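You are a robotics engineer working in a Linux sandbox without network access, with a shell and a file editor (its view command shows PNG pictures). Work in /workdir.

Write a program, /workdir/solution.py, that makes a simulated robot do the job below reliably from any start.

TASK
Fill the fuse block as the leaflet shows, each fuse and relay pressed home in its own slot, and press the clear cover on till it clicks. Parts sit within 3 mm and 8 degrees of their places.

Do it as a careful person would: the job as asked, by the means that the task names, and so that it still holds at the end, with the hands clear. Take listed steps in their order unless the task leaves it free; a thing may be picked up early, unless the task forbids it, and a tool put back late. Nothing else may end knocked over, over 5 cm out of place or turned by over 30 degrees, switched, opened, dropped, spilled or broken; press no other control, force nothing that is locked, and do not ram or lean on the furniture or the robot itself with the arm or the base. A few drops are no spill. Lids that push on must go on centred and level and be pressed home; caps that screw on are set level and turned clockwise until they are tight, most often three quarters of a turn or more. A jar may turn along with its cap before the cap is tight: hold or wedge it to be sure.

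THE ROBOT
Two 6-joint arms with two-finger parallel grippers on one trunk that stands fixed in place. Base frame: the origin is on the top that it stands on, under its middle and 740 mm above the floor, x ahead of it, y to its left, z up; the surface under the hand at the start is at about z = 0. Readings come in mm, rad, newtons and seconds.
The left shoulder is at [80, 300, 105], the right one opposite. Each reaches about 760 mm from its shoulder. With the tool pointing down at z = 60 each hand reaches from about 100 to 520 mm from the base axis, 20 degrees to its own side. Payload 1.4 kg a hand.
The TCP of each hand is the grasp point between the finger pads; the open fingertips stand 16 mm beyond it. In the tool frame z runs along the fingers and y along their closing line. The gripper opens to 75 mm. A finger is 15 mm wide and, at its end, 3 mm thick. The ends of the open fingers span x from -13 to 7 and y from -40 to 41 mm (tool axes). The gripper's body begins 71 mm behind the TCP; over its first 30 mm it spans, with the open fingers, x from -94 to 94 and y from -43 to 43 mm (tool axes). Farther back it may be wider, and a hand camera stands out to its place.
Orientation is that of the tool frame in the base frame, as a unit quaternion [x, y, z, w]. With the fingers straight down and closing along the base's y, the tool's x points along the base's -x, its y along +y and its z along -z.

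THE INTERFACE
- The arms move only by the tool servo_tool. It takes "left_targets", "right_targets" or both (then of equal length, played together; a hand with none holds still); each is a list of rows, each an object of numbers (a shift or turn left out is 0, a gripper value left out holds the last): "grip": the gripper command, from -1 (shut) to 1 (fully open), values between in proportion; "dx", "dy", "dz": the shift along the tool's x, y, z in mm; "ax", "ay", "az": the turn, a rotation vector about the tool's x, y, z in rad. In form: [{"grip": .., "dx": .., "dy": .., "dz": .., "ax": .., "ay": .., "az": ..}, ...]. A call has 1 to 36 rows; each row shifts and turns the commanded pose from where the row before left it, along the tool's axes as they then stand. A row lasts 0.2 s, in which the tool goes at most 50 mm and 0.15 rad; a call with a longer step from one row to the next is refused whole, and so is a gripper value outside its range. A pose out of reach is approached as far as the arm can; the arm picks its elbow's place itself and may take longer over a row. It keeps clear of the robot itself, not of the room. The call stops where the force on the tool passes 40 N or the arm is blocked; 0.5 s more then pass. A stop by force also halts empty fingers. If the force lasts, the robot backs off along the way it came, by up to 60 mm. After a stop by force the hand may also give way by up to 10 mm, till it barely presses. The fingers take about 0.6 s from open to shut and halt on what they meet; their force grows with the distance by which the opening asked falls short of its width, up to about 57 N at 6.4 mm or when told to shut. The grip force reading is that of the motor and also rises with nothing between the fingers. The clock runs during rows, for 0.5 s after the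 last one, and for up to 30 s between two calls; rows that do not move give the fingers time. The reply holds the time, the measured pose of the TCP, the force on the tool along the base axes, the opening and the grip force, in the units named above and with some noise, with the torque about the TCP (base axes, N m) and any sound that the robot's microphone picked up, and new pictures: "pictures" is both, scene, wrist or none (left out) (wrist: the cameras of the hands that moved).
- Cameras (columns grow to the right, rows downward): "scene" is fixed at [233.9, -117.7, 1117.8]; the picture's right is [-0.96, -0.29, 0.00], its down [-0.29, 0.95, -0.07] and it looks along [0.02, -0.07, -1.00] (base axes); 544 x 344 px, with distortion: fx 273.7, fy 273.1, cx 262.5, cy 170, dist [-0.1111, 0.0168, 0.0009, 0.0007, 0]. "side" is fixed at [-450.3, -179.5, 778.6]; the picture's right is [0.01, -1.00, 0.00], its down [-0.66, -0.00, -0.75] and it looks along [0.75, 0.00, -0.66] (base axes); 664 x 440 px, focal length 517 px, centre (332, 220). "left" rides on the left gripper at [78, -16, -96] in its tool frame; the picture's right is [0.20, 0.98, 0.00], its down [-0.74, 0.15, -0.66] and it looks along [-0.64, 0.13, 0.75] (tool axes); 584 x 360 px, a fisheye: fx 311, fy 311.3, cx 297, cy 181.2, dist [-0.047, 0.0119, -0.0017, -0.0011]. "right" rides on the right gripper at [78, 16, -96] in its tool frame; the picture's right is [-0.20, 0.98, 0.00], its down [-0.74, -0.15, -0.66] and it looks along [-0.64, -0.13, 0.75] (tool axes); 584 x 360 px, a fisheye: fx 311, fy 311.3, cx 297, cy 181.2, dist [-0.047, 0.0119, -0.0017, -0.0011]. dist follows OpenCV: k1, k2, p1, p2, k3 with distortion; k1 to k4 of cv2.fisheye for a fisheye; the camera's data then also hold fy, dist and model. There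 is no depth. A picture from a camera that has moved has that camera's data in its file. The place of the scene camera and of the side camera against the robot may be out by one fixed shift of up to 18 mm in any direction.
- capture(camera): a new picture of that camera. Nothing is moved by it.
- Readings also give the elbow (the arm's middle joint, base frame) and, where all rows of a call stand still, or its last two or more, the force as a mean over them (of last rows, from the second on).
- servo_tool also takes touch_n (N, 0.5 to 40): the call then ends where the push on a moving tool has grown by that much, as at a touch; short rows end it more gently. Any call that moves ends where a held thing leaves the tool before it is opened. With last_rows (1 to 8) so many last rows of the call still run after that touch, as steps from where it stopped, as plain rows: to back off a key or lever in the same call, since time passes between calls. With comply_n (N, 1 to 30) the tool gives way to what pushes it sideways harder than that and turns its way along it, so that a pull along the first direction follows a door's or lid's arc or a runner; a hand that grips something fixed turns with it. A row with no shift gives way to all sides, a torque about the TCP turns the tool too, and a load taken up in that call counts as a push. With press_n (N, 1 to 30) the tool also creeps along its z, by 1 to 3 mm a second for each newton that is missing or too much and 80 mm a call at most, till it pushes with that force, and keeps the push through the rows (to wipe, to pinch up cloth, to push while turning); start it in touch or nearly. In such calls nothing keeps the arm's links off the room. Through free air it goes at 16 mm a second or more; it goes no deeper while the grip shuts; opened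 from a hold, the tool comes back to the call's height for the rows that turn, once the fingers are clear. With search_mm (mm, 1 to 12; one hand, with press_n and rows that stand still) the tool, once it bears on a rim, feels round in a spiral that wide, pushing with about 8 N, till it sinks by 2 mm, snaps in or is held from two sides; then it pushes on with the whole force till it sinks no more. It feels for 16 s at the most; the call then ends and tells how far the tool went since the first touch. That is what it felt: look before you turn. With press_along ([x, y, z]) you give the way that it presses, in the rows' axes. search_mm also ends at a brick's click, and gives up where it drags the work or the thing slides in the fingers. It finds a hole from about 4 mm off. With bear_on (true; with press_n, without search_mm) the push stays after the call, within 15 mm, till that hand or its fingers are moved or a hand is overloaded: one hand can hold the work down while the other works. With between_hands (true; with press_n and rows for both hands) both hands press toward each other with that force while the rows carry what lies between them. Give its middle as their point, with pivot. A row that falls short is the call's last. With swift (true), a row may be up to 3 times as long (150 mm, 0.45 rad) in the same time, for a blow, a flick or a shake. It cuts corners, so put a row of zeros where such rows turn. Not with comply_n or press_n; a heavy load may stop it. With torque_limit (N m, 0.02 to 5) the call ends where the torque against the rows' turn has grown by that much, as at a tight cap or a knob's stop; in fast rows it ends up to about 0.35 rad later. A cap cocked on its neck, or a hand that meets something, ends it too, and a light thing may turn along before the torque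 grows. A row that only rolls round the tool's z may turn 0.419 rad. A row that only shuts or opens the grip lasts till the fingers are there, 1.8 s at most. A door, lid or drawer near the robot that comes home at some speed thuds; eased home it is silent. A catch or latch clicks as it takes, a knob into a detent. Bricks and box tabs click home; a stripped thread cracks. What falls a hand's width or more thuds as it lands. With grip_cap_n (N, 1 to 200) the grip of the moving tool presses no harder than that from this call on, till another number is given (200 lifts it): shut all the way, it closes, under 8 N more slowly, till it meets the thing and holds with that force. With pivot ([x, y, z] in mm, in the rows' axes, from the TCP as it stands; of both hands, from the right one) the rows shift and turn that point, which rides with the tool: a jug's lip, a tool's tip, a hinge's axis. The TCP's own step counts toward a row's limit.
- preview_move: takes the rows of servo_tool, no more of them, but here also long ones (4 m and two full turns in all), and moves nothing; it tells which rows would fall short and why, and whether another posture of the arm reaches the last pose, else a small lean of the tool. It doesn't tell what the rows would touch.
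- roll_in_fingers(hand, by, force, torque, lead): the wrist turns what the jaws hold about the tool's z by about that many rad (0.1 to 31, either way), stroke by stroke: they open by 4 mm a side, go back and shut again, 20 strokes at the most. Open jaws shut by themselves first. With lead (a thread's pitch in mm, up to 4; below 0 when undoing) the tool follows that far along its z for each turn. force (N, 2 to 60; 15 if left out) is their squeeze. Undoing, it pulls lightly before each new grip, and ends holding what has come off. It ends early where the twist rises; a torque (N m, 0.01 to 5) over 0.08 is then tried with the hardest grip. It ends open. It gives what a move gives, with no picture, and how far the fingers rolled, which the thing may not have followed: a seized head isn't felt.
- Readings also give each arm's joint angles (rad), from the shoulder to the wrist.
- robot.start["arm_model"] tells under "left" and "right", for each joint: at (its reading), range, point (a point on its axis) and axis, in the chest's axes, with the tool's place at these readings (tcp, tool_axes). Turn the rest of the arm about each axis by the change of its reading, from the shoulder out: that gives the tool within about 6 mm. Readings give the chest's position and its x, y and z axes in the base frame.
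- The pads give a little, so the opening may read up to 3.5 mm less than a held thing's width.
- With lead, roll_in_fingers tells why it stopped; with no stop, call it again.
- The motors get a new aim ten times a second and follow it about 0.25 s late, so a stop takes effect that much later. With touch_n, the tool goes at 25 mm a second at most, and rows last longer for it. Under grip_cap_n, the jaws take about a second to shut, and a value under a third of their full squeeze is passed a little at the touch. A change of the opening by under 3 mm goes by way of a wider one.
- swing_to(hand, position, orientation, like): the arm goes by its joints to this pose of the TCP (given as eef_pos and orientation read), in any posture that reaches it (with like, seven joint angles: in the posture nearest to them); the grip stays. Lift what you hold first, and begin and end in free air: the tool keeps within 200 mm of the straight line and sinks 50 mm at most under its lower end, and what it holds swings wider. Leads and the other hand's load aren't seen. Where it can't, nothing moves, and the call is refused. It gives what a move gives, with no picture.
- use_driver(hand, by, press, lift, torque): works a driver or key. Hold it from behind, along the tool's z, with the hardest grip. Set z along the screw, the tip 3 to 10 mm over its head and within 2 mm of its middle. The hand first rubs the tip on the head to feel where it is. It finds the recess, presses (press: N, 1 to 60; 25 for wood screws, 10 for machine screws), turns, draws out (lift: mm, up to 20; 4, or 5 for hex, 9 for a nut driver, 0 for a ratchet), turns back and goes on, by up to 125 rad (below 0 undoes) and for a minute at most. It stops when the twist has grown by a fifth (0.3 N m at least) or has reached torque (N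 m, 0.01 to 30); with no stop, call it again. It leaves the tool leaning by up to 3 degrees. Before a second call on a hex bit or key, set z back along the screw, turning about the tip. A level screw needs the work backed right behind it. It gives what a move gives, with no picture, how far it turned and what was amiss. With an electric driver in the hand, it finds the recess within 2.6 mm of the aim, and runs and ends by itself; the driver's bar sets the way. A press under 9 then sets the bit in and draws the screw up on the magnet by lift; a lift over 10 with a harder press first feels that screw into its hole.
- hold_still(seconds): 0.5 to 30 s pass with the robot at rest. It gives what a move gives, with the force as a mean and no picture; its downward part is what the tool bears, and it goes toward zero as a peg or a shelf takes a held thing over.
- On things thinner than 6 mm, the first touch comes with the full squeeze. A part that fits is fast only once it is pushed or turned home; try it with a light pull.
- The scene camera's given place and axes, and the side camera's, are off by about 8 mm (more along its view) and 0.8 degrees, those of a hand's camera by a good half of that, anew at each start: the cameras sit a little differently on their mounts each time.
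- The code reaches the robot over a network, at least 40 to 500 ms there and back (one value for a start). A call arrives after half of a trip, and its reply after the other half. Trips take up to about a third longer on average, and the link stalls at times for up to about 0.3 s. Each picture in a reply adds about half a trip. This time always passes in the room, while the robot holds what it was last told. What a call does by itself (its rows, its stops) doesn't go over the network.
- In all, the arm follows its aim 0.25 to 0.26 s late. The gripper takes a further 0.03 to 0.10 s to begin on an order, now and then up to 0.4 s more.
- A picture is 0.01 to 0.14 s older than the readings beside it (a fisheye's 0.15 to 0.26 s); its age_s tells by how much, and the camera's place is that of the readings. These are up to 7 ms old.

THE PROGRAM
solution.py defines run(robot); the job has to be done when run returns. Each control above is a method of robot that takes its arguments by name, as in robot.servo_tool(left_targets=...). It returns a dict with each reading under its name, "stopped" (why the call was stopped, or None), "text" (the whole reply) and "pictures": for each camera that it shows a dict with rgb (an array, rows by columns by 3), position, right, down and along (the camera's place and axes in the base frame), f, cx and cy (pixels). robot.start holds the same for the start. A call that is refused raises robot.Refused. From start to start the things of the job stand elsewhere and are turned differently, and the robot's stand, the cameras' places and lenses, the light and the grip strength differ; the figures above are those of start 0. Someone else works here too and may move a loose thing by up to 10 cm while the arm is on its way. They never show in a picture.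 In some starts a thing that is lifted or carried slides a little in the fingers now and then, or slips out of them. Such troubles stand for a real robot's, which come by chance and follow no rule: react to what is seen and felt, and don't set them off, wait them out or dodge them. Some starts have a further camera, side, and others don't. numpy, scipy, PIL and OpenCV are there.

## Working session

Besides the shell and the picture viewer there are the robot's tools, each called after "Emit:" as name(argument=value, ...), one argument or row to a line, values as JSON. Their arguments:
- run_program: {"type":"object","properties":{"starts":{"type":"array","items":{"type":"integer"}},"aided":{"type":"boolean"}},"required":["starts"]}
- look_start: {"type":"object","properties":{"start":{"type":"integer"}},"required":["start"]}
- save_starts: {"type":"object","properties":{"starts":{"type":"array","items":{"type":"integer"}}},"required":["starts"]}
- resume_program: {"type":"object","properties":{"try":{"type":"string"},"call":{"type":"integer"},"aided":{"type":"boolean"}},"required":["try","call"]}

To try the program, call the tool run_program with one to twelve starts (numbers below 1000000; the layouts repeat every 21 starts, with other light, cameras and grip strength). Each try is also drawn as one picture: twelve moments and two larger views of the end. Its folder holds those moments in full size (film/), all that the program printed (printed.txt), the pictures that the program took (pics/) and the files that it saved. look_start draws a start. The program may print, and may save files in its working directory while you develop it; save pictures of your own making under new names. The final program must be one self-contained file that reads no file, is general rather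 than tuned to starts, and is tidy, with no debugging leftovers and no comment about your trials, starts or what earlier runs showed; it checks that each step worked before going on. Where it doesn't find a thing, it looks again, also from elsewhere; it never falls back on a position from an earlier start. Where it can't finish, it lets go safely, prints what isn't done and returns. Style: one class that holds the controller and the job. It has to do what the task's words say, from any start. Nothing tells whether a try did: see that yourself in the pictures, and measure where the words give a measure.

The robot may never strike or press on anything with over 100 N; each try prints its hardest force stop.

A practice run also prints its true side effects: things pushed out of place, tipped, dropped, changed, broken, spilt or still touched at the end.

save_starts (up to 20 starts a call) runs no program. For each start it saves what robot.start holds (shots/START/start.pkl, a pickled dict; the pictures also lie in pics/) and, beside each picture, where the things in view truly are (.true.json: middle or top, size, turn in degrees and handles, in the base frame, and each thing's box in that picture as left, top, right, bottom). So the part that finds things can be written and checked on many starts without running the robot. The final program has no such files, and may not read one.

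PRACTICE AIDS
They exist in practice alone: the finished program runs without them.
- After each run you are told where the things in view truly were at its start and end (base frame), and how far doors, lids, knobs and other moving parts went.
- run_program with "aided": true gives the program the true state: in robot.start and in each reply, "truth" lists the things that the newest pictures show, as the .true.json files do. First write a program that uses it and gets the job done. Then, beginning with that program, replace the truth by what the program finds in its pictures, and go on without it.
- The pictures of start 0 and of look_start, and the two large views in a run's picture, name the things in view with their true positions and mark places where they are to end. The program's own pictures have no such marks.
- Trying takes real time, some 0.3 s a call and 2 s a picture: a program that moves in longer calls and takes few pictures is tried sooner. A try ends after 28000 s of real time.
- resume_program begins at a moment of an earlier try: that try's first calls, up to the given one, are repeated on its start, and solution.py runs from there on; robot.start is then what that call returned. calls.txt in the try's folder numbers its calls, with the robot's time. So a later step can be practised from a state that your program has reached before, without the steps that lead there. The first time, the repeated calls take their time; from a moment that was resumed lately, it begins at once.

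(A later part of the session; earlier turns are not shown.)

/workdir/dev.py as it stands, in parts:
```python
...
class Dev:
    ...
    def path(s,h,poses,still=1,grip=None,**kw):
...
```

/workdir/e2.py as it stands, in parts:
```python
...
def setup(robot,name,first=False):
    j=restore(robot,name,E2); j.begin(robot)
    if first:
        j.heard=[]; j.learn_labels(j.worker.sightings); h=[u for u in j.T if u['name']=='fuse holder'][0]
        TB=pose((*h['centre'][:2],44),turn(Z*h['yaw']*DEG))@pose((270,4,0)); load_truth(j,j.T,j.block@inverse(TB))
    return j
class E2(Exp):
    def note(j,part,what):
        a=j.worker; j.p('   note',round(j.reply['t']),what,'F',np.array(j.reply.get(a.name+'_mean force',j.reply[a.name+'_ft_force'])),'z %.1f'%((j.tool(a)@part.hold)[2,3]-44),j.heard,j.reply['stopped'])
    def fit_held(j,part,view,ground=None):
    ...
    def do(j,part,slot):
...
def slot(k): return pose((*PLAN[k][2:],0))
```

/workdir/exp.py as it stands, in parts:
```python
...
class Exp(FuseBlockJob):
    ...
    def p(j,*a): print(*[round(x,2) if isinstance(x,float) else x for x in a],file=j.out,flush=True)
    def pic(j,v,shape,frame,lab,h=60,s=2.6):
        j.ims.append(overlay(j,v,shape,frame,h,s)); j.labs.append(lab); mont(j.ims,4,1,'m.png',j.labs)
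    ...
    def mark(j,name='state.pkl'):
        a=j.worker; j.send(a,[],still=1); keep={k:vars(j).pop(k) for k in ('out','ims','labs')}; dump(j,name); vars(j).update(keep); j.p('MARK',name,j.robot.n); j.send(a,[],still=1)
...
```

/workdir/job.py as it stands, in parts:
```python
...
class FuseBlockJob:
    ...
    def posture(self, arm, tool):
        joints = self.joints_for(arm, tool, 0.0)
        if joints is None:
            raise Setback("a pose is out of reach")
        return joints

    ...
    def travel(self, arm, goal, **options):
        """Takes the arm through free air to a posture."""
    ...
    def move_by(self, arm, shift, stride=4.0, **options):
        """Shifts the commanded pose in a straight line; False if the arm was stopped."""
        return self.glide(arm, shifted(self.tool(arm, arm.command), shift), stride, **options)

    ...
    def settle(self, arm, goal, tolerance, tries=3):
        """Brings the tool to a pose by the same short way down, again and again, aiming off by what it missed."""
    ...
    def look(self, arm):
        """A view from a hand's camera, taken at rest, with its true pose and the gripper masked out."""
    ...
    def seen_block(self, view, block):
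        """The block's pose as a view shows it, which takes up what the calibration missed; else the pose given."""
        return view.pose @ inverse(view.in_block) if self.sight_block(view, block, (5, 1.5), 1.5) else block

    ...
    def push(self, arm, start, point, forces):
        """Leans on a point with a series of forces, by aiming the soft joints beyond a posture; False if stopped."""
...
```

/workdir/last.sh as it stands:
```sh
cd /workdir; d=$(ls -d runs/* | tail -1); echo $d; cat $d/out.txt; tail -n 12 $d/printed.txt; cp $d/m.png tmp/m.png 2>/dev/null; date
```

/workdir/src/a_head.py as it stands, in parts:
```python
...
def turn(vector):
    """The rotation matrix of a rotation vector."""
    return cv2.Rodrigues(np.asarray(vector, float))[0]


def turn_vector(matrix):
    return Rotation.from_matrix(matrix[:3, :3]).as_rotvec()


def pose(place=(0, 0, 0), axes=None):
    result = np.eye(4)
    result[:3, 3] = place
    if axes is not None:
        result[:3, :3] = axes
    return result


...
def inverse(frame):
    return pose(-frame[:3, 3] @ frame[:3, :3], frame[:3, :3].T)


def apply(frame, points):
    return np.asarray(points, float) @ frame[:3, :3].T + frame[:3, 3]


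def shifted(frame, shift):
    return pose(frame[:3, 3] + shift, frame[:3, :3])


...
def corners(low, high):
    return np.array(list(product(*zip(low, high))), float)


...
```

View /workdir/tmp/m.png

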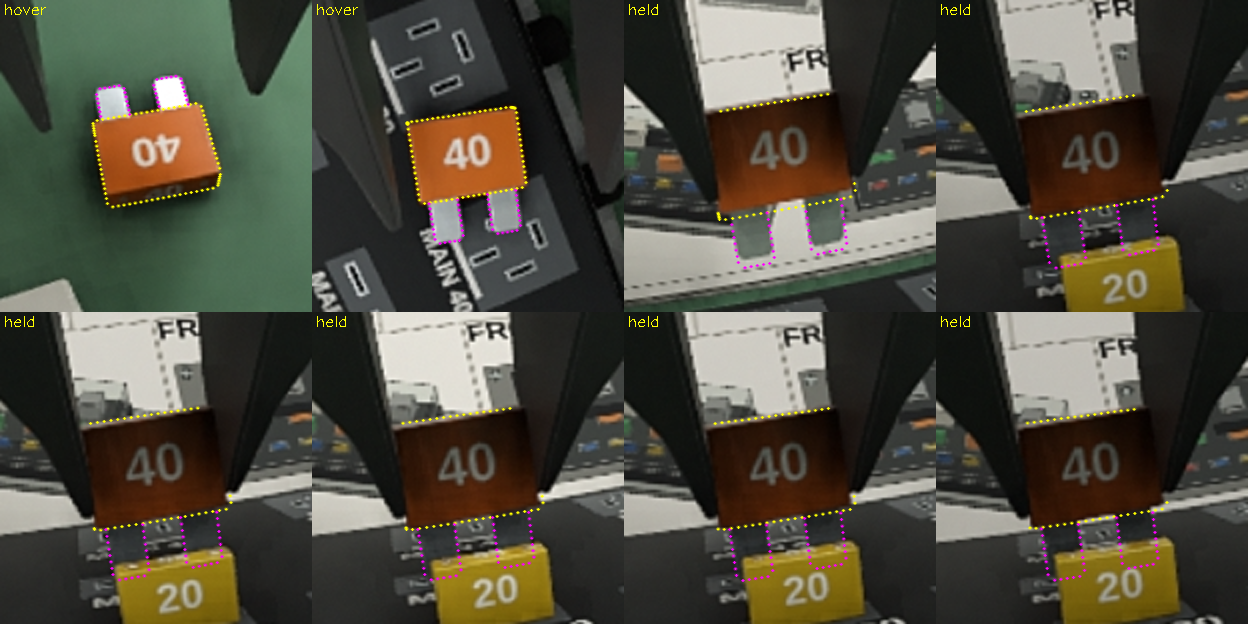

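```bash
cd /workdir && cat >> e2.py <<'EOF'
def tr(j,part):
    t=[t for t in j.reply.get('truth',[]) if t['name'].startswith(part.colour) and part.kind.replace('relay','cube') in t['name']]
    TB=pose((374.5,-219.2,44),turn(-Z*45*DEG))
    return [(apply(inverse(TB),u['centre']).round(1).tolist(),u['yaw'],u['tilt']) for u in t]
def seen(j,part,S,lab,pic=False):
    a=j.worker; v=j.look(a); b=j.seen_block(v,j.block); f=inverse(b@S)@j.tool(a)@part.hold
    j.p(lab,getattr(v,'patches',0),'tips',apply(f,part.shape.corners[:,2].min()*Z),turn_vector(f)/DEG,'F',np.array(j.reply[a.name+'_ft_force']),j.heard,tr(j,part))
    if pic: j.pic(v,part.shape,j.tool(a)@part.hold,lab,78,2)
    return b
EOF
cat > solution.py <<'EOF'
import sys; sys.path.insert(0,'/workdir')
from e2 import *
def run(robot):
    j=setup(robot,'/workdir/runs/019_start10/s1.pkl'); P=j.parts; p=P[6]; a=j.worker; j.heard=[]
    def insert(part,m): j.move=m
    j.insert=insert; j.do(p,slot(6)); del j.insert; m=j.move; S=inverse(j.block)@m.target.frame; j.p(S)
    foot=-12.7*Z; b=j.block
    tool=lambda d: shifted(b@S,b[:3,:3]@d-foot)@inverse(p.hold)
    j.travel(a,j.posture(a,tool((0,0,30))),still=1); j.mark('s2.pkl'); b=seen(j,p,S,'hover',True)
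    for y in (-5,-3,-1,1,3):
        j.settle(a,tool((-1.5,y-1.5,3)),1.2,2); j.move_by(a,-7.5*Z,1.5,still=1); seen(j,p,S,'y%d'%y,y==-1)
        rest=a.command; pt=apply(j.tool(a)@p.hold,foot); j.push(a,rest,pt,[-3*Z,-6*Z,-9*Z]); seen(j,p,S,'    9N',y==-1)
        j.push(a,rest,pt,[0*Z]); j.move_by(a,14*Z)
EOF
```

```text
(no output)
```

Emit:
resume_program(
  try="019_start10",
  call=46,
  aided=true,
)

```text
start 10: the program ran to its end; ended at 222 s after 59 calls; force stops 0; side effects: fb maxi is still touched; picture: runs/021_start10/film.png
truly, at the start (base frame, mm): red small fuse middle [175.0, 104.0, 10.0], turned -43.0 degrees; blue small fuse middle [375.0, -5.0, 10.0], turned -67.0 degrees; yellow small fuse middle [156.0, -106.0, 10.0], turned -125.0 degrees; blue small fuse middle [93.0, -99.0, 10.0], turned -39.0 degrees; red small fuse middle [283.0, 1.0, 10.0], turned 143.0 degrees; green maxi fuse middle [387.0, -65.0, 5.0], turned -149.0 degrees; orange maxi fuse middle [264.0, -371.0, 5.0], turned -163.0 degrees; green maxi fuse middle [111.0, -51.0, 5.0], turned 40.0 degrees; white cube relay middle [281.0, -301.0, 19.0], turned 118.0 degrees; grey cube relay middle [574.0, -218.0, 19.0], turned -126.0 degrees; grey cube relay middle [417.0, -430.0, 19.0], turned -123.0 degrees; clear fuse cover middle [645.0, -380.0, 33.0], turned 131.0 degrees; relay holder middle [534.0, -442.0, 9.0], turned -45.0 degrees; leaflet middle [564.0, -21.0, 133.0], turned -45.0 degrees; fuse holder middle [180.0, -32.0, 9.0], turned -45.0 degrees
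truly, at the end (base frame, mm): red small fuse middle [175.0, 104.0, 10.0], turned -43.0 degrees; blue small fuse middle [375.0, -5.0, 10.0], turned -67.0 degrees; yellow small fuse middle [346.0, -248.0, 47.0], turned 135.0 degrees; blue small fuse middle [93.0, -99.0, 10.0], turned -39.0 degrees; red small fuse middle [283.0, 1.0, 10.0], turned 143.0 degrees; green maxi fuse middle [387.0, -65.0, 5.0], turned -149.0 degrees; orange maxi fuse middle [368.0, -222.0, 66.0], turned 135.0 degrees; green maxi fuse middle [111.0, -51.0, 5.0], turned 40.0 degrees; white cube relay middle [281.0, -301.0, 19.0], turned 118.0 degrees; grey cube relay middle [574.0, -218.0, 19.0], turned -126.0 degrees; grey cube relay middle [417.0, -430.0, 19.0], turned -123.0 degrees; clear fuse cover middle [645.0, -380.0, 33.0], turned 131.0 degrees; fuse holder middle [180.0, -32.0, 9.0], turned -45.0 degrees; relay holder middle [534.0, -442.0, 9.0], turned -45.0 degrees; leaflet middle [564.0, -21.0, 133.0], turned -45.0 degrees; pin holder middle [-336.0, 647.0, 10.0], turned -45.0 degrees
```

```bash
sh /workdir/last.sh
```

```text
runs/021_start10
maxi t 111 axis 0 slant 0 0 43.2 43.2 False [-24.03   1.4  129.59  52.03   1.57  47.42] [14.65 21.72 93.97 67.21  1.2  71.09]
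  seen [ 1.02 -0.85 -2.17  0.04 -0.32  0.13]
  taken 28.2 [ 0.58  0.   11.54] [ 0.  1. -0.]
maxi t 136 axis 0 slant 45 45 43.2 43.2 True [ 47.1   30.67 100.8   65.88  44.19 -70.82] [  2.45  -9.63 135.86  20.18 -27.42 -34.56]
  seen [ 1.07 -0.99 -0.63  0.26  0.67 -0.04]
  taken 27.9 [-1.34  0.   12.27] [-0.  1. -0.]
[[ -1.  -0.   0.   0.]
 [  0.  -1.   0. -10.]
 [  0.   0.   1.   0.]
 [  0.   0.   0.   1.]]
MARK s2.pkl 67
hover 19 tips [-0.94 -1.6  35.78] [-0.61  0.56  0.1 ] F [-0.3  0.9  0.5] [] [([0.9, -5.9, 55.0], 135.0, 2)]
y-5 26 tips [ 0.29  3.99 -1.93] [-0.56  0.4   0.21] F [-0.2 -0.5  1.8] [] [([-0.5, -11.5, 17.0], 135.0, 1)]
    9N 14 tips [ 0.01  2.65 -8.09] [0.02 0.77 0.29] F [4.6 1.9 5.9] [] [([-0.5, -10.1, 11.0], 135.0, 2)]
y-3 26 tips [ 0.45  2.83 -3.06] [-0.44  0.34  0.3 ] F [1.4 1.3 1.1] [] [([-0.5, -10.1, 16.0], 135.0, 1)]
    9N 21 tips [ 0.08  2.56 -8.06] [-0.2   0.27  0.35] F [1.6 0.4 6.2] [] [([-0.5, -10.1, 11.0], 135.0, 1)]
y-1 26 tips [ 1.57  1.66 -2.67] [-0.24 -0.01  0.24] F [ 0.4 -0.5  3.7] [] [([-1.2, -9.4, 16.0], 135.0, 1)]
    9N 22 tips [ 0.11  2.61 -8.51] [0.2  0.05 0.  ] F [1.8 0.6 7.6] [] [([-0.5, -10.1, 10.0], 135.0, 1)]
y1 26 tips [-0.17 -1.42 -1.87] [-0.69  0.31  0.02] F [ 0.  -0.7  2.4] [] [([0.2, -6.6, 17.0], 135.0, 2)]
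    9N 25 tips [-0.09 -1.47 -2.09] [-0.78  0.38  0.06] F [ 1.1  0.3 11.1] [] [([0.2, -6.6, 17.0], 135.0, 2)]
y3 26 tips [ 0.69 -3.14 -1.86] [-0.36  0.15  0.07] F [0.6 0.1 2.3] [] [([-0.5, -4.5, 17.0], 135.0, 1)]
    9N 25 tips [ 0.49 -3.77 -2.1 ] [-0.76  0.29  0.32] F [-0.2 -0.3 10.9] [] [([-0.5, -4.5, 17.0], 135.0, 2)]
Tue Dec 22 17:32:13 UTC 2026
```

```bash
cd /workdir; ls; wc -l src/*.py
```

```text
__pycache__
build.sh
cam.py
dev.py
devutil.py
e1.py
e2.py
exp.py
job.py
last.sh
pics
runs
shots
solution.py
src
start0
tmp
  315 src/a_head.py
  258 src/b_motion.py
  232 src/c_calib.py
   34 src/d_scene.py
  130 src/e_fit.py
  150 src/g_plan.py
  131 src/h_hand.py
   28 src/y_job.py
 1278 total
```

```bash
cd /workdir; cat src/a_head.py src/b_motion.py
```

```text
"""Fills the fuse block as its leaflet shows and presses the clear cover on.

Lengths are in mm and angles in rad; a pose is a 4 x 4 matrix in the base frame.
"""
import re
from itertools import product
from types import SimpleNamespace as Record

import cv2
import numpy as np
from scipy.optimize import least_squares
from scipy.spatial.transform import Rotation

DEG = np.pi / 180
X, Y, Z = np.eye(3)

# The arms: joint ranges and link lengths.
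LOWER = np.array([-2.5, -1.535, 0.035, -1.535, -1.535, -2.059])
UPPER = np.array([2.5, 2.059, 3.054, 1.535, 1.535, 2.059])
LINKS = np.array([[0, 0, 0], [20, 0, 0], [0, 0, 264], [-60, 0, 245], [0, 0, 74], [0, 0, 0]], float)
AXES = (2, 1, 1, 1, 0, 2)
WRIST_TO_TCP = np.array([44, 0, 166.3])
BACKLASH = 0.13 * DEG
SIDEWAYS = np.array([1.2, 0, 0, 0, 1.2, 1.2]) * DEG
STIFFNESS = np.array([80e3, 80e3, 80e3, 10e3, 10e3, 10e3])  # N mm per rad
USUAL_LAG = np.array([-0.4, -0.15, 0.35, -0.2, -0.3, -0.4]) * DEG

# The gripper, in the tool frame.
FULL_OPENING = 75.0
TIP = np.array([1.0, 0, 16])
FINGER_PROFILE = (  # z, x of the back edge, thickness; the front edge is straight
    (16, -4, 3), (10, -8, 4), (4, -13, 5), (-6, -22, 7), (-16, -32, 11), (-26, -43, 15), (-36, -54, 19),
    (-48, -75, 23), (-56, -98, 25), (-70, -98, 25))
FINGER_FRONT = 6.5

# The block, in a frame on the middle of its face: x along the rows, y toward the relays.
FACE_Z, LEDGE_Z, PLATE_Z = 44.0, 32.0, 10.0
FACE_SIZE, BODY_SIZE, PLATE_SIZE = (189, 118), (198, 128), (260, 148)
BENCH_LOW, BENCH_HIGH = np.array([-650, -370]), np.array([650, 400])  # a wall stands at its far edge
PLAN = (  # the leaflet's steps in order: kind, colour and place of each part
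    ("small", "red", -70, -41), ("small", "blue", -35, -41), ("small", "yellow", 0, -41),
    ("small", "blue", 35, -41), ("small", "red", 70, -41),
    ("maxi", "green", -58, -10), ("maxi", "orange", 0, -10), ("maxi", "green", 58, -10),
    ("relay", "white", -58, 35), ("relay", "grey", 0, 35), ("relay", "grey", 58, 35))
SOCKETS = {  # printed pad, and its slots as x, y, width, depth
    "small": ((23.4, 9.6), ((-4.67, 0, 5.8, 1.4), (4.67, 0, 5.8, 1.4))),
    "maxi": ((33.2, 13.3), ((-8.2, 0, 8.5, 1.4), (8.2, 0, 8.5, 1.4))),
    "relay": ((32, 32), ((0, 8.5, 6.7, 1.4), (0, -8.35, 1.4, 6.7), (-8.4, 0, 1.4, 6.7), (8.4, 0, 1.4, 6.7)))}
MAP_SCALE, MAP_SIZE = 3, (220, 150)
MAT = np.array([81.0, 115, 93])

# The parts, in a frame under the middle of the body: x along the width, z toward the top.
# The cover's handle counts as its body.
BODIES = {"small": (19.1, 5.1, 12.4), "maxi": (29.2, 8.9, 21.6), "relay": (28, 28, 27), "cover": (60, 12, 18)}
BLADE_LENGTHS = {"small": 6.6, "maxi": 12.7, "relay": 11}
LID = (197, 127, 48)
PRESSES = (12, 20, 28, 34)
HOLDERS = ((200, 92, 18), (200, 56, 18))
HUES = {"red": 2, "orange": 23, "yellow": 46, "green": 136, "blue": 219}


def turn(vector):
    """The rotation matrix of a rotation vector."""
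    return cv2.Rodrigues(np.asarray(vector, float))[0]


def turn_vector(matrix):
    return Rotation.from_matrix(matrix[:3, :3]).as_rotvec()


def pose(place=(0, 0, 0), axes=None):
    result = np.eye(4)
    result[:3, 3] = place
    if axes is not None:
        result[:3, :3] = axes
    return result


def nudge(values):
    """The pose of a shift and a rotation vector."""
    return pose(values[:3], turn(values[3:6]))


def difference(a, b):
    """Shift and rotation vector that lead from pose a to pose b, in the axes of a."""
    step = inverse(a) @ b
    return np.r_[step[:3, 3], turn_vector(step)]


def inverse(frame):
    return pose(-frame[:3, 3] @ frame[:3, :3], frame[:3, :3].T)


def apply(frame, points):
    return np.asarray(points, float) @ frame[:3, :3].T + frame[:3, 3]


def shifted(frame, shift):
    return pose(frame[:3, 3] + shift, frame[:3, :3])


def unit(vector):
    return vector / np.maximum(np.linalg.norm(vector, axis=-1, keepdims=True), 1e-9)


def heading(vector):
    return np.arctan2(vector[1], vector[0])


def downward(yaw, pitch=0.0, roll=0.0):
    """Tool axes with the fingers down, the camera looking along yaw and the tips pitched that way."""
    return turn(Z * yaw) @ turn(-Y * pitch) @ turn(X * roll) @ np.diag([-1.0, 1, -1])


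def chain(stand, joints):
    """The frames of the six joints and of the tool."""
    frames, place, axes = [], stand[:3, 3], stand[:3, :3]
    for link, axis, angle in zip(LINKS, AXES, joints):
        place = place + axes @ link
        axes = axes @ turn(np.eye(3)[axis] * angle)
        frames.append(pose(place, axes))
    return frames + [pose(place + axes @ WRIST_TO_TCP, axes)]


def sag(joints):
    """How far the joints give under the arm's own weight."""
    upper, fore, hand = np.cumsum(joints[1:4])
    wrist = np.sin(hand) * (0.83 + 0.52 * np.cos(joints[4]))
    elbow = wrist + 4.4 * np.sin(fore) - 1.4 * np.cos(fore)
    shoulder = elbow + 7.8 * np.sin(upper)
    return DEG * np.array([0, 0.05 * shoulder, 0.1 * elbow, 0.35 * wrist, 0.31 * np.sin(joints[4]) * np.cos(hand), 0])


def solve_joints(stand, tool):
    """The joint angles that put the tool at a pose, or None where it is too far."""
    tool = inverse(stand) @ tool
    wrist = apply(tool, -WRIST_TO_TCP)
    swing = heading(wrist)
    local = turn(-Z * swing) @ tool[:3, :3]
    pitch = np.arctan2(local[0, 2], local[2, 2]) % (2 * np.pi)
    out = np.hypot(wrist[0], wrist[1]) - LINKS[1, 0] - LINKS[4, 2] * np.sin(pitch)
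    up = wrist[2] - LINKS[4, 2] * np.cos(pitch)
    upper, fore = LINKS[2, 2], np.linalg.norm(LINKS[3])
    cosine = (out ** 2 + up ** 2 - upper ** 2 - fore ** 2) / (2 * upper * fore)
    if abs(cosine) > 1:
        return None
    bend = np.arccos(cosine)
    shoulder = np.arctan2(out, up) - np.arctan2(fore * np.sin(bend), upper + fore * cosine)
    elbow = bend + np.arctan2(-LINKS[3, 0], LINKS[3, 2])
    return np.array([swing, shoulder, elbow, pitch - shoulder - elbow,
                     -np.arcsin(np.clip(local[1, 2], -1, 1)), np.arctan2(local[1, 0], local[1, 1])])


def slopes(function, values, step=1e-4):
    """The Jacobian of a function, by differences."""
    here = function(values)
    return np.stack([(function(values + step * e) - here) / step for e in np.eye(len(values))], -1)


def project(view, points, camera=None):
    """The pixels at which a view shows points."""
    camera = view.pose if camera is None else camera
    local = (np.asarray(points, float) - camera[:3, 3]) @ camera[:3, :3]
    x, y, z, k = local[..., 0], local[..., 1], local[..., 2], view.dist
    if view.fisheye:
        radius = np.hypot(x, y) + 1e-9
        angle = np.minimum(np.arctan2(radius, z), 1.5)
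        square = angle * angle
        scale = angle * (1 + square * (k[0] + square * (k[1] + square * (k[2] + square * k[3])))) / radius
        a, b = x * scale, y * scale
    else:
        a, b = x / np.maximum(z, 1), y / np.maximum(z, 1)
        square = np.minimum(a * a + b * b, 2.5)
        scale = 1 + square * (k[0] + square * (k[1] + square * k[4]))
        a, b = (a * scale + 2 * k[2] * a * b + k[3] * (square + 2 * a * a),
                b * scale + 2 * k[3] * a * b + k[2] * (square + 2 * b * b))
    return np.stack([a, b], -1) * view.focal + view.centre


def rays(view, pixels):
    """The directions in which a view sees pixels."""
    flat = (np.asarray(pixels, float) - view.centre) / view.focal
    bent = np.linalg.norm(flat, axis=-1) + 1e-9
    true, k = bent, view.dist
    for _ in range(10):
        square = true * true
        true = bent / (1 + square * (k[0] + square * (k[1] + square * (k[2] + square * k[3]) * view.fisheye)))
    angle = true if view.fisheye else np.arctan(true)
    local = np.concatenate([flat * (np.sin(angle) / bent)[..., None], np.cos(angle)[..., None]], -1)
    return local @ view.pose[:3, :3].T


def on_level(view, pixels, height):
    """Where the rays through pixels meet a level plane."""
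    way, eye = rays(view, pixels), view.pose[:3, 3]
    return eye + way * ((height - eye[2]) / np.minimum(way[..., 2], -1e-3))[..., None]


def sample(image, pixels, outside=0.0):
    """An image's values at fractional pixels."""
    flat = np.asarray(pixels, np.float32).reshape(-1, 2)
    spots = np.resize(flat, (-(-len(flat) // 256), 256, 2))
    values = cv2.remap(image, spots, None, cv2.INTER_LINEAR, borderValue=(outside,) * 4)
    return values.reshape((-1,) + image.shape[2:])[:len(flat)].reshape(np.shape(pixels)[:-1] + image.shape[2:])


def grid(size, scale):
    """The points of a level raster around the origin; rows run along y and columns along x."""
    x, y = ((np.arange(round(s * scale)) + 0.5) / scale - s / 2 for s in size)
    return np.stack(np.broadcast_arrays(x[None], y[:, None], 0.0), -1)


def best_match(image, template):
    """Score and fractional offset from the image's middle at which a template fits best."""
    scores = np.nan_to_num(cv2.matchTemplate(image, template, cv2.TM_CCOEFF_NORMED))
    _, score, _, (column, row) = cv2.minMaxLoc(scores)
    offset = np.array([column, row]) - (np.array(scores.shape[::-1]) - 1) / 2
    for axis, (line, at) in enumerate(((scores[row], column), (scores[:, column], row))):
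        if not 0 < at < len(line) - 1:
            return 0.0, offset
        offset[axis] += (line[at - 1] - line[at + 1]) / min(2 * (line[at - 1] - 2 * line[at] + line[at + 1]), -1e-9)
    return score, offset


def corners(low, high):
    return np.array(list(product(*zip(low, high))), float)


def box(size, foot=(0, 0, 0)):
    """The two corners of a box that stands on a point."""
    return np.array([(-0.5, -0.5, 0), (0.5, 0.5, 1)]) * size + foot


def solid(frame, low, high):
    """An obstacle: the box between two corners in a frame."""
    low, high = np.array(low, float), np.array(high, float)
    return inverse(frame @ pose((low + high) / 2)), (high - low) / 2


def distance_to_solids(points, solids):
    result = np.full(len(points), np.inf)
    for to_box, half in solids:
        beyond = np.abs(apply(to_box, points)) - half
        result = np.minimum(result, np.linalg.norm(np.maximum(beyond, 0), axis=1) + np.minimum(beyond.max(1), 0))
    return result


def distance_to_rod(points, start, end):
    along = np.clip((points - start) @ (end - start) / ((end - start) @ (end - start)), 0, 1)
    return np.linalg.norm(points - start - along[:, None] * (end - start), axis=1)


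def make_shape(boxes, spacing=1.5):
    """A thing made of boxes, the first being its body, with points along their edges."""
    boxes, edges = np.array(boxes, float), []
    for index, (low, high) in enumerate(boxes):
        for along, first, second in product(range(3), (0, 1), (0, 1)):
            length = high[along] - low[along] - 2.4
            for place in np.linspace(1.2, 1.2 + length, 2 + int(length / spacing)) if length > 0 else ():
                a, b = (along + 1) % 3, (along + 2) % 3
                point = low + np.eye(3)[along] * place
                point[a], point[b] = boxes[index, first, a], boxes[index, second, b]
                edges.append((point, np.eye(3)[along], np.eye(3)[a] * (2 * first - 1), np.eye(3)[b] * (2 * second - 1),
                              np.full(3, index)))
    points, ways, first, second, index = np.array(edges).transpose(1, 0, 2)
    keep = (index[:, 0] == 0) | (points[:, 2] != 0)
    return Record(boxes=boxes, points=points[keep], ways=ways[keep], faces=np.stack([first, second], 1)[keep],
                  on_body=index[keep, 0] == 0, middle=boxes[0].mean(0), size=np.ptp(boxes[0], axis=0),
                  corners=np.vstack([corners(*box) for box in boxes]))


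def part_shape(kind):
    if kind == "cover":
        return make_shape([box(BODIES[kind]), box(LID, (0, 0, -LID[2]))])
    length = BLADE_LENGTHS[kind]
    return make_shape([box(BODIES[kind])] + [box((wide - 0.6, deep - 0.6, length), (x, y, -length))
                                             for x, y, wide, deep in SOCKETS[kind][1]])


def hidden_by(boxes, points, eye):
    """Which points lie behind one of the boxes, seen from the eye."""
    way = eye - points
    way = np.where(np.abs(way) < 1e-6, 1e-6, way)[:, None]
    low, high = (boxes[:, 0] + 0.05 - points[:, None]) / way, (boxes[:, 1] - 0.05 - points[:, None]) / way
    return (np.maximum(np.minimum(low, high).max(-1), 0) < np.maximum(low, high).min(-1)).any(-1)


def ramp(values, low, high):
    return np.clip((values - low) / (high - low), 0, 1)


def slant(frame):
    """How far a tool's fingers are from pointing straight down."""
    return np.arccos(np.clip(-frame[2, 2], -1, 1))


def finger_edges():
    """Points along the edges of one finger, with its pad at y = 0."""
    z, back, thickness = np.array(FINGER_PROFILE[::-1], float).T
    levels = np.r_[np.arange(16, -14, -3), np.arange(-14, -48, -4), -48, -50, -52, -54, -56, -70]
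    backs, thick = np.interp(levels, z, back), np.interp(levels, z, thickness)
    points = [np.c_[backs, share * thick, levels] for share in (0, 0.5, 1)]
    points += [np.c_[np.full(len(levels), FINGER_FRONT), share * thick, levels] for share in (0, 1)]
    return np.vstack(points + [TIP, TIP + thick[0] * Y])


FINGER = finger_edges()
FINGER_END = FINGER[FINGER[:, 2] > 3] * (1, 0, 1)
SHAPES = {kind: part_shape(kind) for kind in BODIES}


class Setback(Exception):
    """A step did not work."""


class FuseBlockJob:
    """The controller of both arms, and the job that they do."""

    def __init__(self, robot):
        self.robot = robot
        self.reply = robot.start
        self.random = np.random.default_rng(0)
        self.arms = [self.make_arm(name, sign) for name, sign in (("right", 1), ("left", -1))]
        self.worker = self.helper = None
        self.block = self.leaflet = self.cover = None
        self.holders, self.parts, self.heard = [], [], []
        self.face, self.face_patches = self.draw_face()

    # ---- The arms' state ----

    def make_arm(self, name, sign):
        model = self.reply["arm_model"][name]
        base = np.array([*np.round(model["point"][0][:2], -1), round(self.reply["chest position"][2])])
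        arm = Record(name=name, sign=sign, base=base, stand=pose(base), offsets=np.zeros(6), mount_error=np.zeros(6),
                     stand_error=np.zeros(5), lag=USUAL_LAG.copy(), opening=FULL_OPENING, load=np.zeros((0, 3)),
                     sightings=[], calibrated=False)
        arm.command, arm.joints = self.read_joints(arm), self.read_joints(arm)
        arm.mount = inverse(self.nominal(arm, arm.command)) @ self.make_view(self.reply["pictures"][name]).pose
        return arm

    def read_joints(self, arm):
        """The joint readings, with both arms counted alike and sharpened by the finer reading of the TCP."""
        read = self.reply[arm.name + "_joint angles"]
        joints = np.array([arm.sign * read[0], read[1], read[3], read[4],
                           arm.sign * (read[5] - np.pi / 2), arm.sign * read[6]])
        lever = slopes(lambda values: self.nominal(arm, values)[:3, 3], joints)
        missing = self.reply[arm.name + "_eef_pos"] - self.nominal(arm, joints)[:3, 3]
        return joints + lever.T @ np.linalg.solve(lever @ lever.T + 1e4 * np.eye(3), missing)

    def take_reply(self, arm, reply, path=()):
        """Notes where the joints are now; the first one trails its motor on the side that it came from."""
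        self.reply = reply
        self.heard += re.findall(r"\w+", " ".join(re.findall(r"heard:(.*)", reply["text"])))
        read, swing = self.read_joints(arm), arm.joints[0]
        for angle in [joints[0] for joints in path if abs(joints[0] - read[0]) > 0.015] + [read[0]]:
            swing = np.clip(swing, angle - BACKLASH, angle + BACKLASH)
        arm.joints = np.r_[swing, read[1:]]

    @staticmethod
    def nominal(arm, joints):
        """The pose of the tool as the robot itself reckons it."""
        return chain(pose(arm.base), joints)[-1]

    @staticmethod
    def frames(arm, joints):
        return chain(arm.stand, joints + arm.offsets + sag(joints))

    def tool(self, arm, joints=None):
        """The true pose of the tool."""
        return self.frames(arm, arm.joints if joints is None else joints)[-1]

    def camera(self, arm, joints=None):
        return self.tool(arm, joints) @ arm.mount @ nudge(arm.mount_error)

    @staticmethod
    def joints_for(arm, tool, spare=0.04):
        """The joint readings at which the tool truly has a pose, or None if it is out of reach."""
        joints = solve_joints(arm.stand, tool)
        if joints is None:
            return None
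        joints = joints - arm.offsets
        joints = joints - sag(joints)
        inside = (joints > LOWER + spare).all() and (joints < UPPER - spare).all() and joints[2] > 0.45
        return joints if inside else None

    def posture(self, arm, tool):
        joints = self.joints_for(arm, tool, 0.0)
        if joints is None:
            raise Setback("a pose is out of reach")
        return joints

    def width(self, arm):
        return self.reply[arm.name + "_width"]

    # ---- Keeping clear ----

    @staticmethod
    def hand_points(arm, opening):
        """Points on the outside of the gripper and its camera, in the tool frame."""
        finger = FINGER + opening / 2 * Y
        body = [(x, y, z) for x in np.linspace(-92, 8, 5) for y in np.linspace(-43, 43, 7) for z in (-68, -95)]
        stalk = np.linspace((-10, 0, -105), arm.mount[:3, 3], 5)
        housing = apply(arm.mount, corners((-13, -13, -22), (13, 13, 3)))
        return np.vstack([finger, finger * (1, -1, 1), body, stalk, housing])

    @staticmethod
    def link_balls(frames):
        """Balls that hold the arm's links, from the elbow to the gripper's motor: middles and radii."""
        forearm = apply(frames[2], np.linspace((-60, 0, 0), (-60, 0, 245), 6))
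        wrist = np.vstack([frames[3][:3, 3], apply(frames[3], [(-45, 0, 74), (0, 0, 74)]),
                           apply(frames[5], [(0, 0, 30), (0, 0, 60)])])
        return np.vstack([forearm, wrist]), np.r_[np.full(6, 42), 42, 38, 38, 32, 32]

    def gaps(self, arm, joints, solids, hand):
        """How far each point of the arm stays from the solids and from the rest of the robot."""
        frames = self.frames(arm, joints)
        balls, radii = self.link_balls(frames)
        points = np.vstack([apply(frames[-1], hand), balls])
        radii = np.r_[np.zeros(len(hand)), radii]
        gaps = distance_to_solids(points, solids)
        gaps = np.minimum(gaps, distance_to_rod(points, 0 * Z, 1200 * Z) - 40)
        gaps = np.minimum(gaps, distance_to_rod(points, 0 * Z, 60 * Z) - 52)
        for other in self.arms:
            post = distance_to_rod(points, other.base * (1, 1, 0), other.base) - 48
            if other is arm:
                post = np.minimum(post, distance_to_rod(points, frames[1][:3, 3], frames[2][:3, 3]) - 38)
                post[len(hand):len(hand) + 7] = np.inf
            else:
                theirs = self.frames(other, other.command)
                spine = [frame[:3, 3] for frame in theirs[1:4]] + [apply(theirs[-1], (0, 0, -50))]
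                for start, end, radius in zip(spine, spine[1:], (50, 80, 115)):
                    post = np.minimum(post, distance_to_rod(points, start, end) - radius)
            gaps = np.minimum(gaps, post)
        return gaps - radii

    def room(self, arm, joints, solids, hand):
        return self.gaps(arm, joints, solids, hand).min()

    def furniture(self):
        """The solids that the arm passes over on its way, taken tall enough for any part on them."""
        solids = [solid(pose(), (-2000, -2000, -100), (2000, 2000, 40))]
        solids.append(solid(self.block, (-100, -65, -FACE_Z), (100, 65, 30)))
        if self.cover and not self.cover.carried:
            solids.append(solid(self.cover.frame, (-105, -70, -LID[2]), (105, 70, 20)))
        return solids + self.backdrop()

    def backdrop(self):
        """The solids of the leaflet and of the wall behind it."""
        board = self.leaflet @ pose(axes=turn(-X * 27 * DEG))
        return [solid(board, (-220, -2, -10), (220, 175, 305)),
                solid(self.block, (-2000, BENCH_HIGH[1], -100), (2000, 900, 2000))]

    # ---- Moving ----

    def send(self, arm, path, still=0, **options):
        """Plays joint readings as rows of the tool, in as many calls as it takes; False if it was stopped."""
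        frames = [self.nominal(arm, joints) for joints in [arm.command] + list(path)]
        rows = [dict(zip(("dx", "dy", "dz", "ax", "ay", "az"), map(float, difference(a, b))))
                for a, b in zip(frames, frames[1:])] + [{"dx": 0.0} for _ in range(still)]
        rows[0]["grip"] = 2 * arm.opening / FULL_OPENING - 1
        pictures = options.pop("pictures", "none")
        for first in range(0, len(rows), 36):
            last = first + 36 >= len(rows)
            reply = self.robot.servo_tool(**{arm.name + "_targets": rows[first:first + 36]},
                                          pictures=pictures if last else "none", **options)
            self.take_reply(arm, reply, path[first:first + 36])
            if reply["stopped"]:
                arm.command = arm.joints
                return False
        if len(path):
            arm.command = path[-1]
        return True

    def in_steps(self, arm, start, goal, stride=30.0, twist=0.13):
        """The joint readings on the straight way between two postures, a row apart."""
        count = 1
        while True:
            path = np.linspace(start, goal, count + 1)
            frames = [self.nominal(arm, joints) for joints in path]
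            steps = np.array([difference(a, b) for a, b in zip(frames, frames[1:])])
            excess = max(np.linalg.norm(steps[:, :3], axis=1).max() / stride,
                         np.linalg.norm(steps[:, 3:], axis=1).max() / twist)
            if excess <= 1:
                return list(path[1:])
            count = int(count * excess) + 1

    def way_out(self, arm, joints, solids, hand, margin):
        """Postures that lead away from all that is near, until the arm is a margin clear; None if it is hemmed in."""
        def crowding(values):
            return np.log(np.exp(-self.gaps(arm, values, solids, hand) / 6).sum(keepdims=True))

        stops = [joints]
        while self.room(arm, stops[-1], solids, hand) < margin:
            if len(stops) > 20:
                return None
            step = -0.05 * unit(slopes(crowding, stops[-1], 0.01)[0] * (1, 1, 1, 1, 0.5, 0.5))
            stops.append(np.clip(stops[-1] + step, LOWER + 0.02, UPPER - 0.02))
        return stops

    def route(self, arm, goal, margin):
        """Postures that lead to the goal in free air, or None: straight, over a rise, or along random trees."""
        solids = self.furniture()
        hand = np.vstack([self.hand_points(arm, max(arm.opening, self.width(arm))), arm.load])
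        first, last = (self.way_out(arm, joints, solids, hand, margin + 4) for joints in (arm.command, goal))
        if first is None or last is None:
            return None

        def free(start, end):
            between = self.random.permutation(np.linspace(start, end, 2 + int(np.abs(end - start).max() / 0.04)))
            return all(self.room(arm, joints, solids, hand) >= margin for joints in between)

        def raised(joints):
            return np.clip(joints + (0, -0.14, 0, 0.04, 0, 0), LOWER + 0.05, UPPER - 0.05)

        start, end = first.pop(), last.pop()
        for stops in ([start, end], [start, raised((start + end) / 2), end], [start, raised(start), raised(end), end]):
            if all(free(a, b) for a, b in zip(stops, stops[1:])):
                return first + stops + last[::-1]
        trees = ([[start]], [[end]])
        for attempt in range(600):
            tree, other = trees[attempt % 2], trees[1 - attempt % 2]
            aim = self.random.uniform((-2.4, -1.0, 0.6, 0.2, -0.9, -1.9), (2.4, 0.8, 2.5, 1.5, 0.9, 1.9))
            branch = min(tree, key=lambda stops: np.linalg.norm((stops[-1] - aim)[:5]))
            new = branch[-1] + unit(aim - branch[-1]) * self.random.uniform(0.15, 0.7)
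            if not (LOWER < new).all() or not (new < UPPER).all() or not free(branch[-1], new):
                continue
            tree.append(branch + [new])
            meeting = min(other, key=lambda stops: np.linalg.norm((stops[-1] - new)[:5]))
            if free(new, meeting[-1]):
                stops = (tree[-1] + meeting[::-1])[::1 - 2 * (attempt % 2)]
                first.append(stops.pop(0))
                while stops:
                    stops = stops[next((i for i in range(len(stops) - 1, 0, -1) if free(first[-1], stops[i])), 0):]
                    first.append(stops.pop(0))
                return first + last[::-1]
        return None

    def travel(self, arm, goal, **options):
        """Takes the arm through free air to a posture."""
        stops = self.route(arm, goal, 35) or self.route(arm, goal, 20) or self.route(arm, goal, 8)
        if stops is None:
            raise Setback("there is no clear way")
        path = [joints for a, b in zip(stops, stops[1:]) for joints in self.in_steps(arm, a, b)]
        if not self.send(arm, path, **options):
            raise Setback("the arm was stopped on its way")

    def glide(self, arm, goal, stride=15.0, lag=False, **options):
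        """Takes the tool in a straight line to a pose, aiming off by its lag if asked; False if it was stopped."""
        start = self.tool(arm, arm.command)
        step = difference(start, self.tool(arm, self.posture(arm, goal) + arm.lag) if lag else goal)
        count = int(max(np.linalg.norm(step[:3]) / stride, np.linalg.norm(step[3:]) / 0.1)) + 1
        return self.send(arm, [self.posture(arm, start @ nudge(step * (i + 1) / count)) for i in range(count)], **options)

    def move_by(self, arm, shift, stride=4.0, **options):
        """Shifts the commanded pose in a straight line; False if the arm was stopped."""
        return self.glide(arm, shifted(self.tool(arm, arm.command), shift), stride, **options)

    def set_opening(self, arm, opening, **options):
        arm.opening = float(np.clip(opening, 0, FULL_OPENING))
        self.send(arm, [], still=2, **options)

    def settle(self, arm, goal, tolerance, tries=3):
        """Brings the tool to a pose by the same short way down, again and again, aiming off by what it missed."""
        target, above = self.posture(arm, goal), self.posture(arm, shifted(goal, 10 * Z)) + SIDEWAYS
        for attempt in range(tries):
            path = self.in_steps(arm, arm.command, above + arm.lag, 15) + list(np.linspace(above, target, 4) + arm.lag)
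            if not self.send(arm, path, still=1):
                raise Setback("the arm was stopped on its way")
            miss = apply(self.tool(arm), TIP) - apply(goal, TIP)
            if np.linalg.norm(miss * (1, 1, 0.5)) < tolerance * (1 + 0.3 * attempt):
                return
            arm.lag = np.clip(arm.lag + (0.8 if attempt == 0 else 0.5) * (target - arm.joints), -0.04, 0.04)
```

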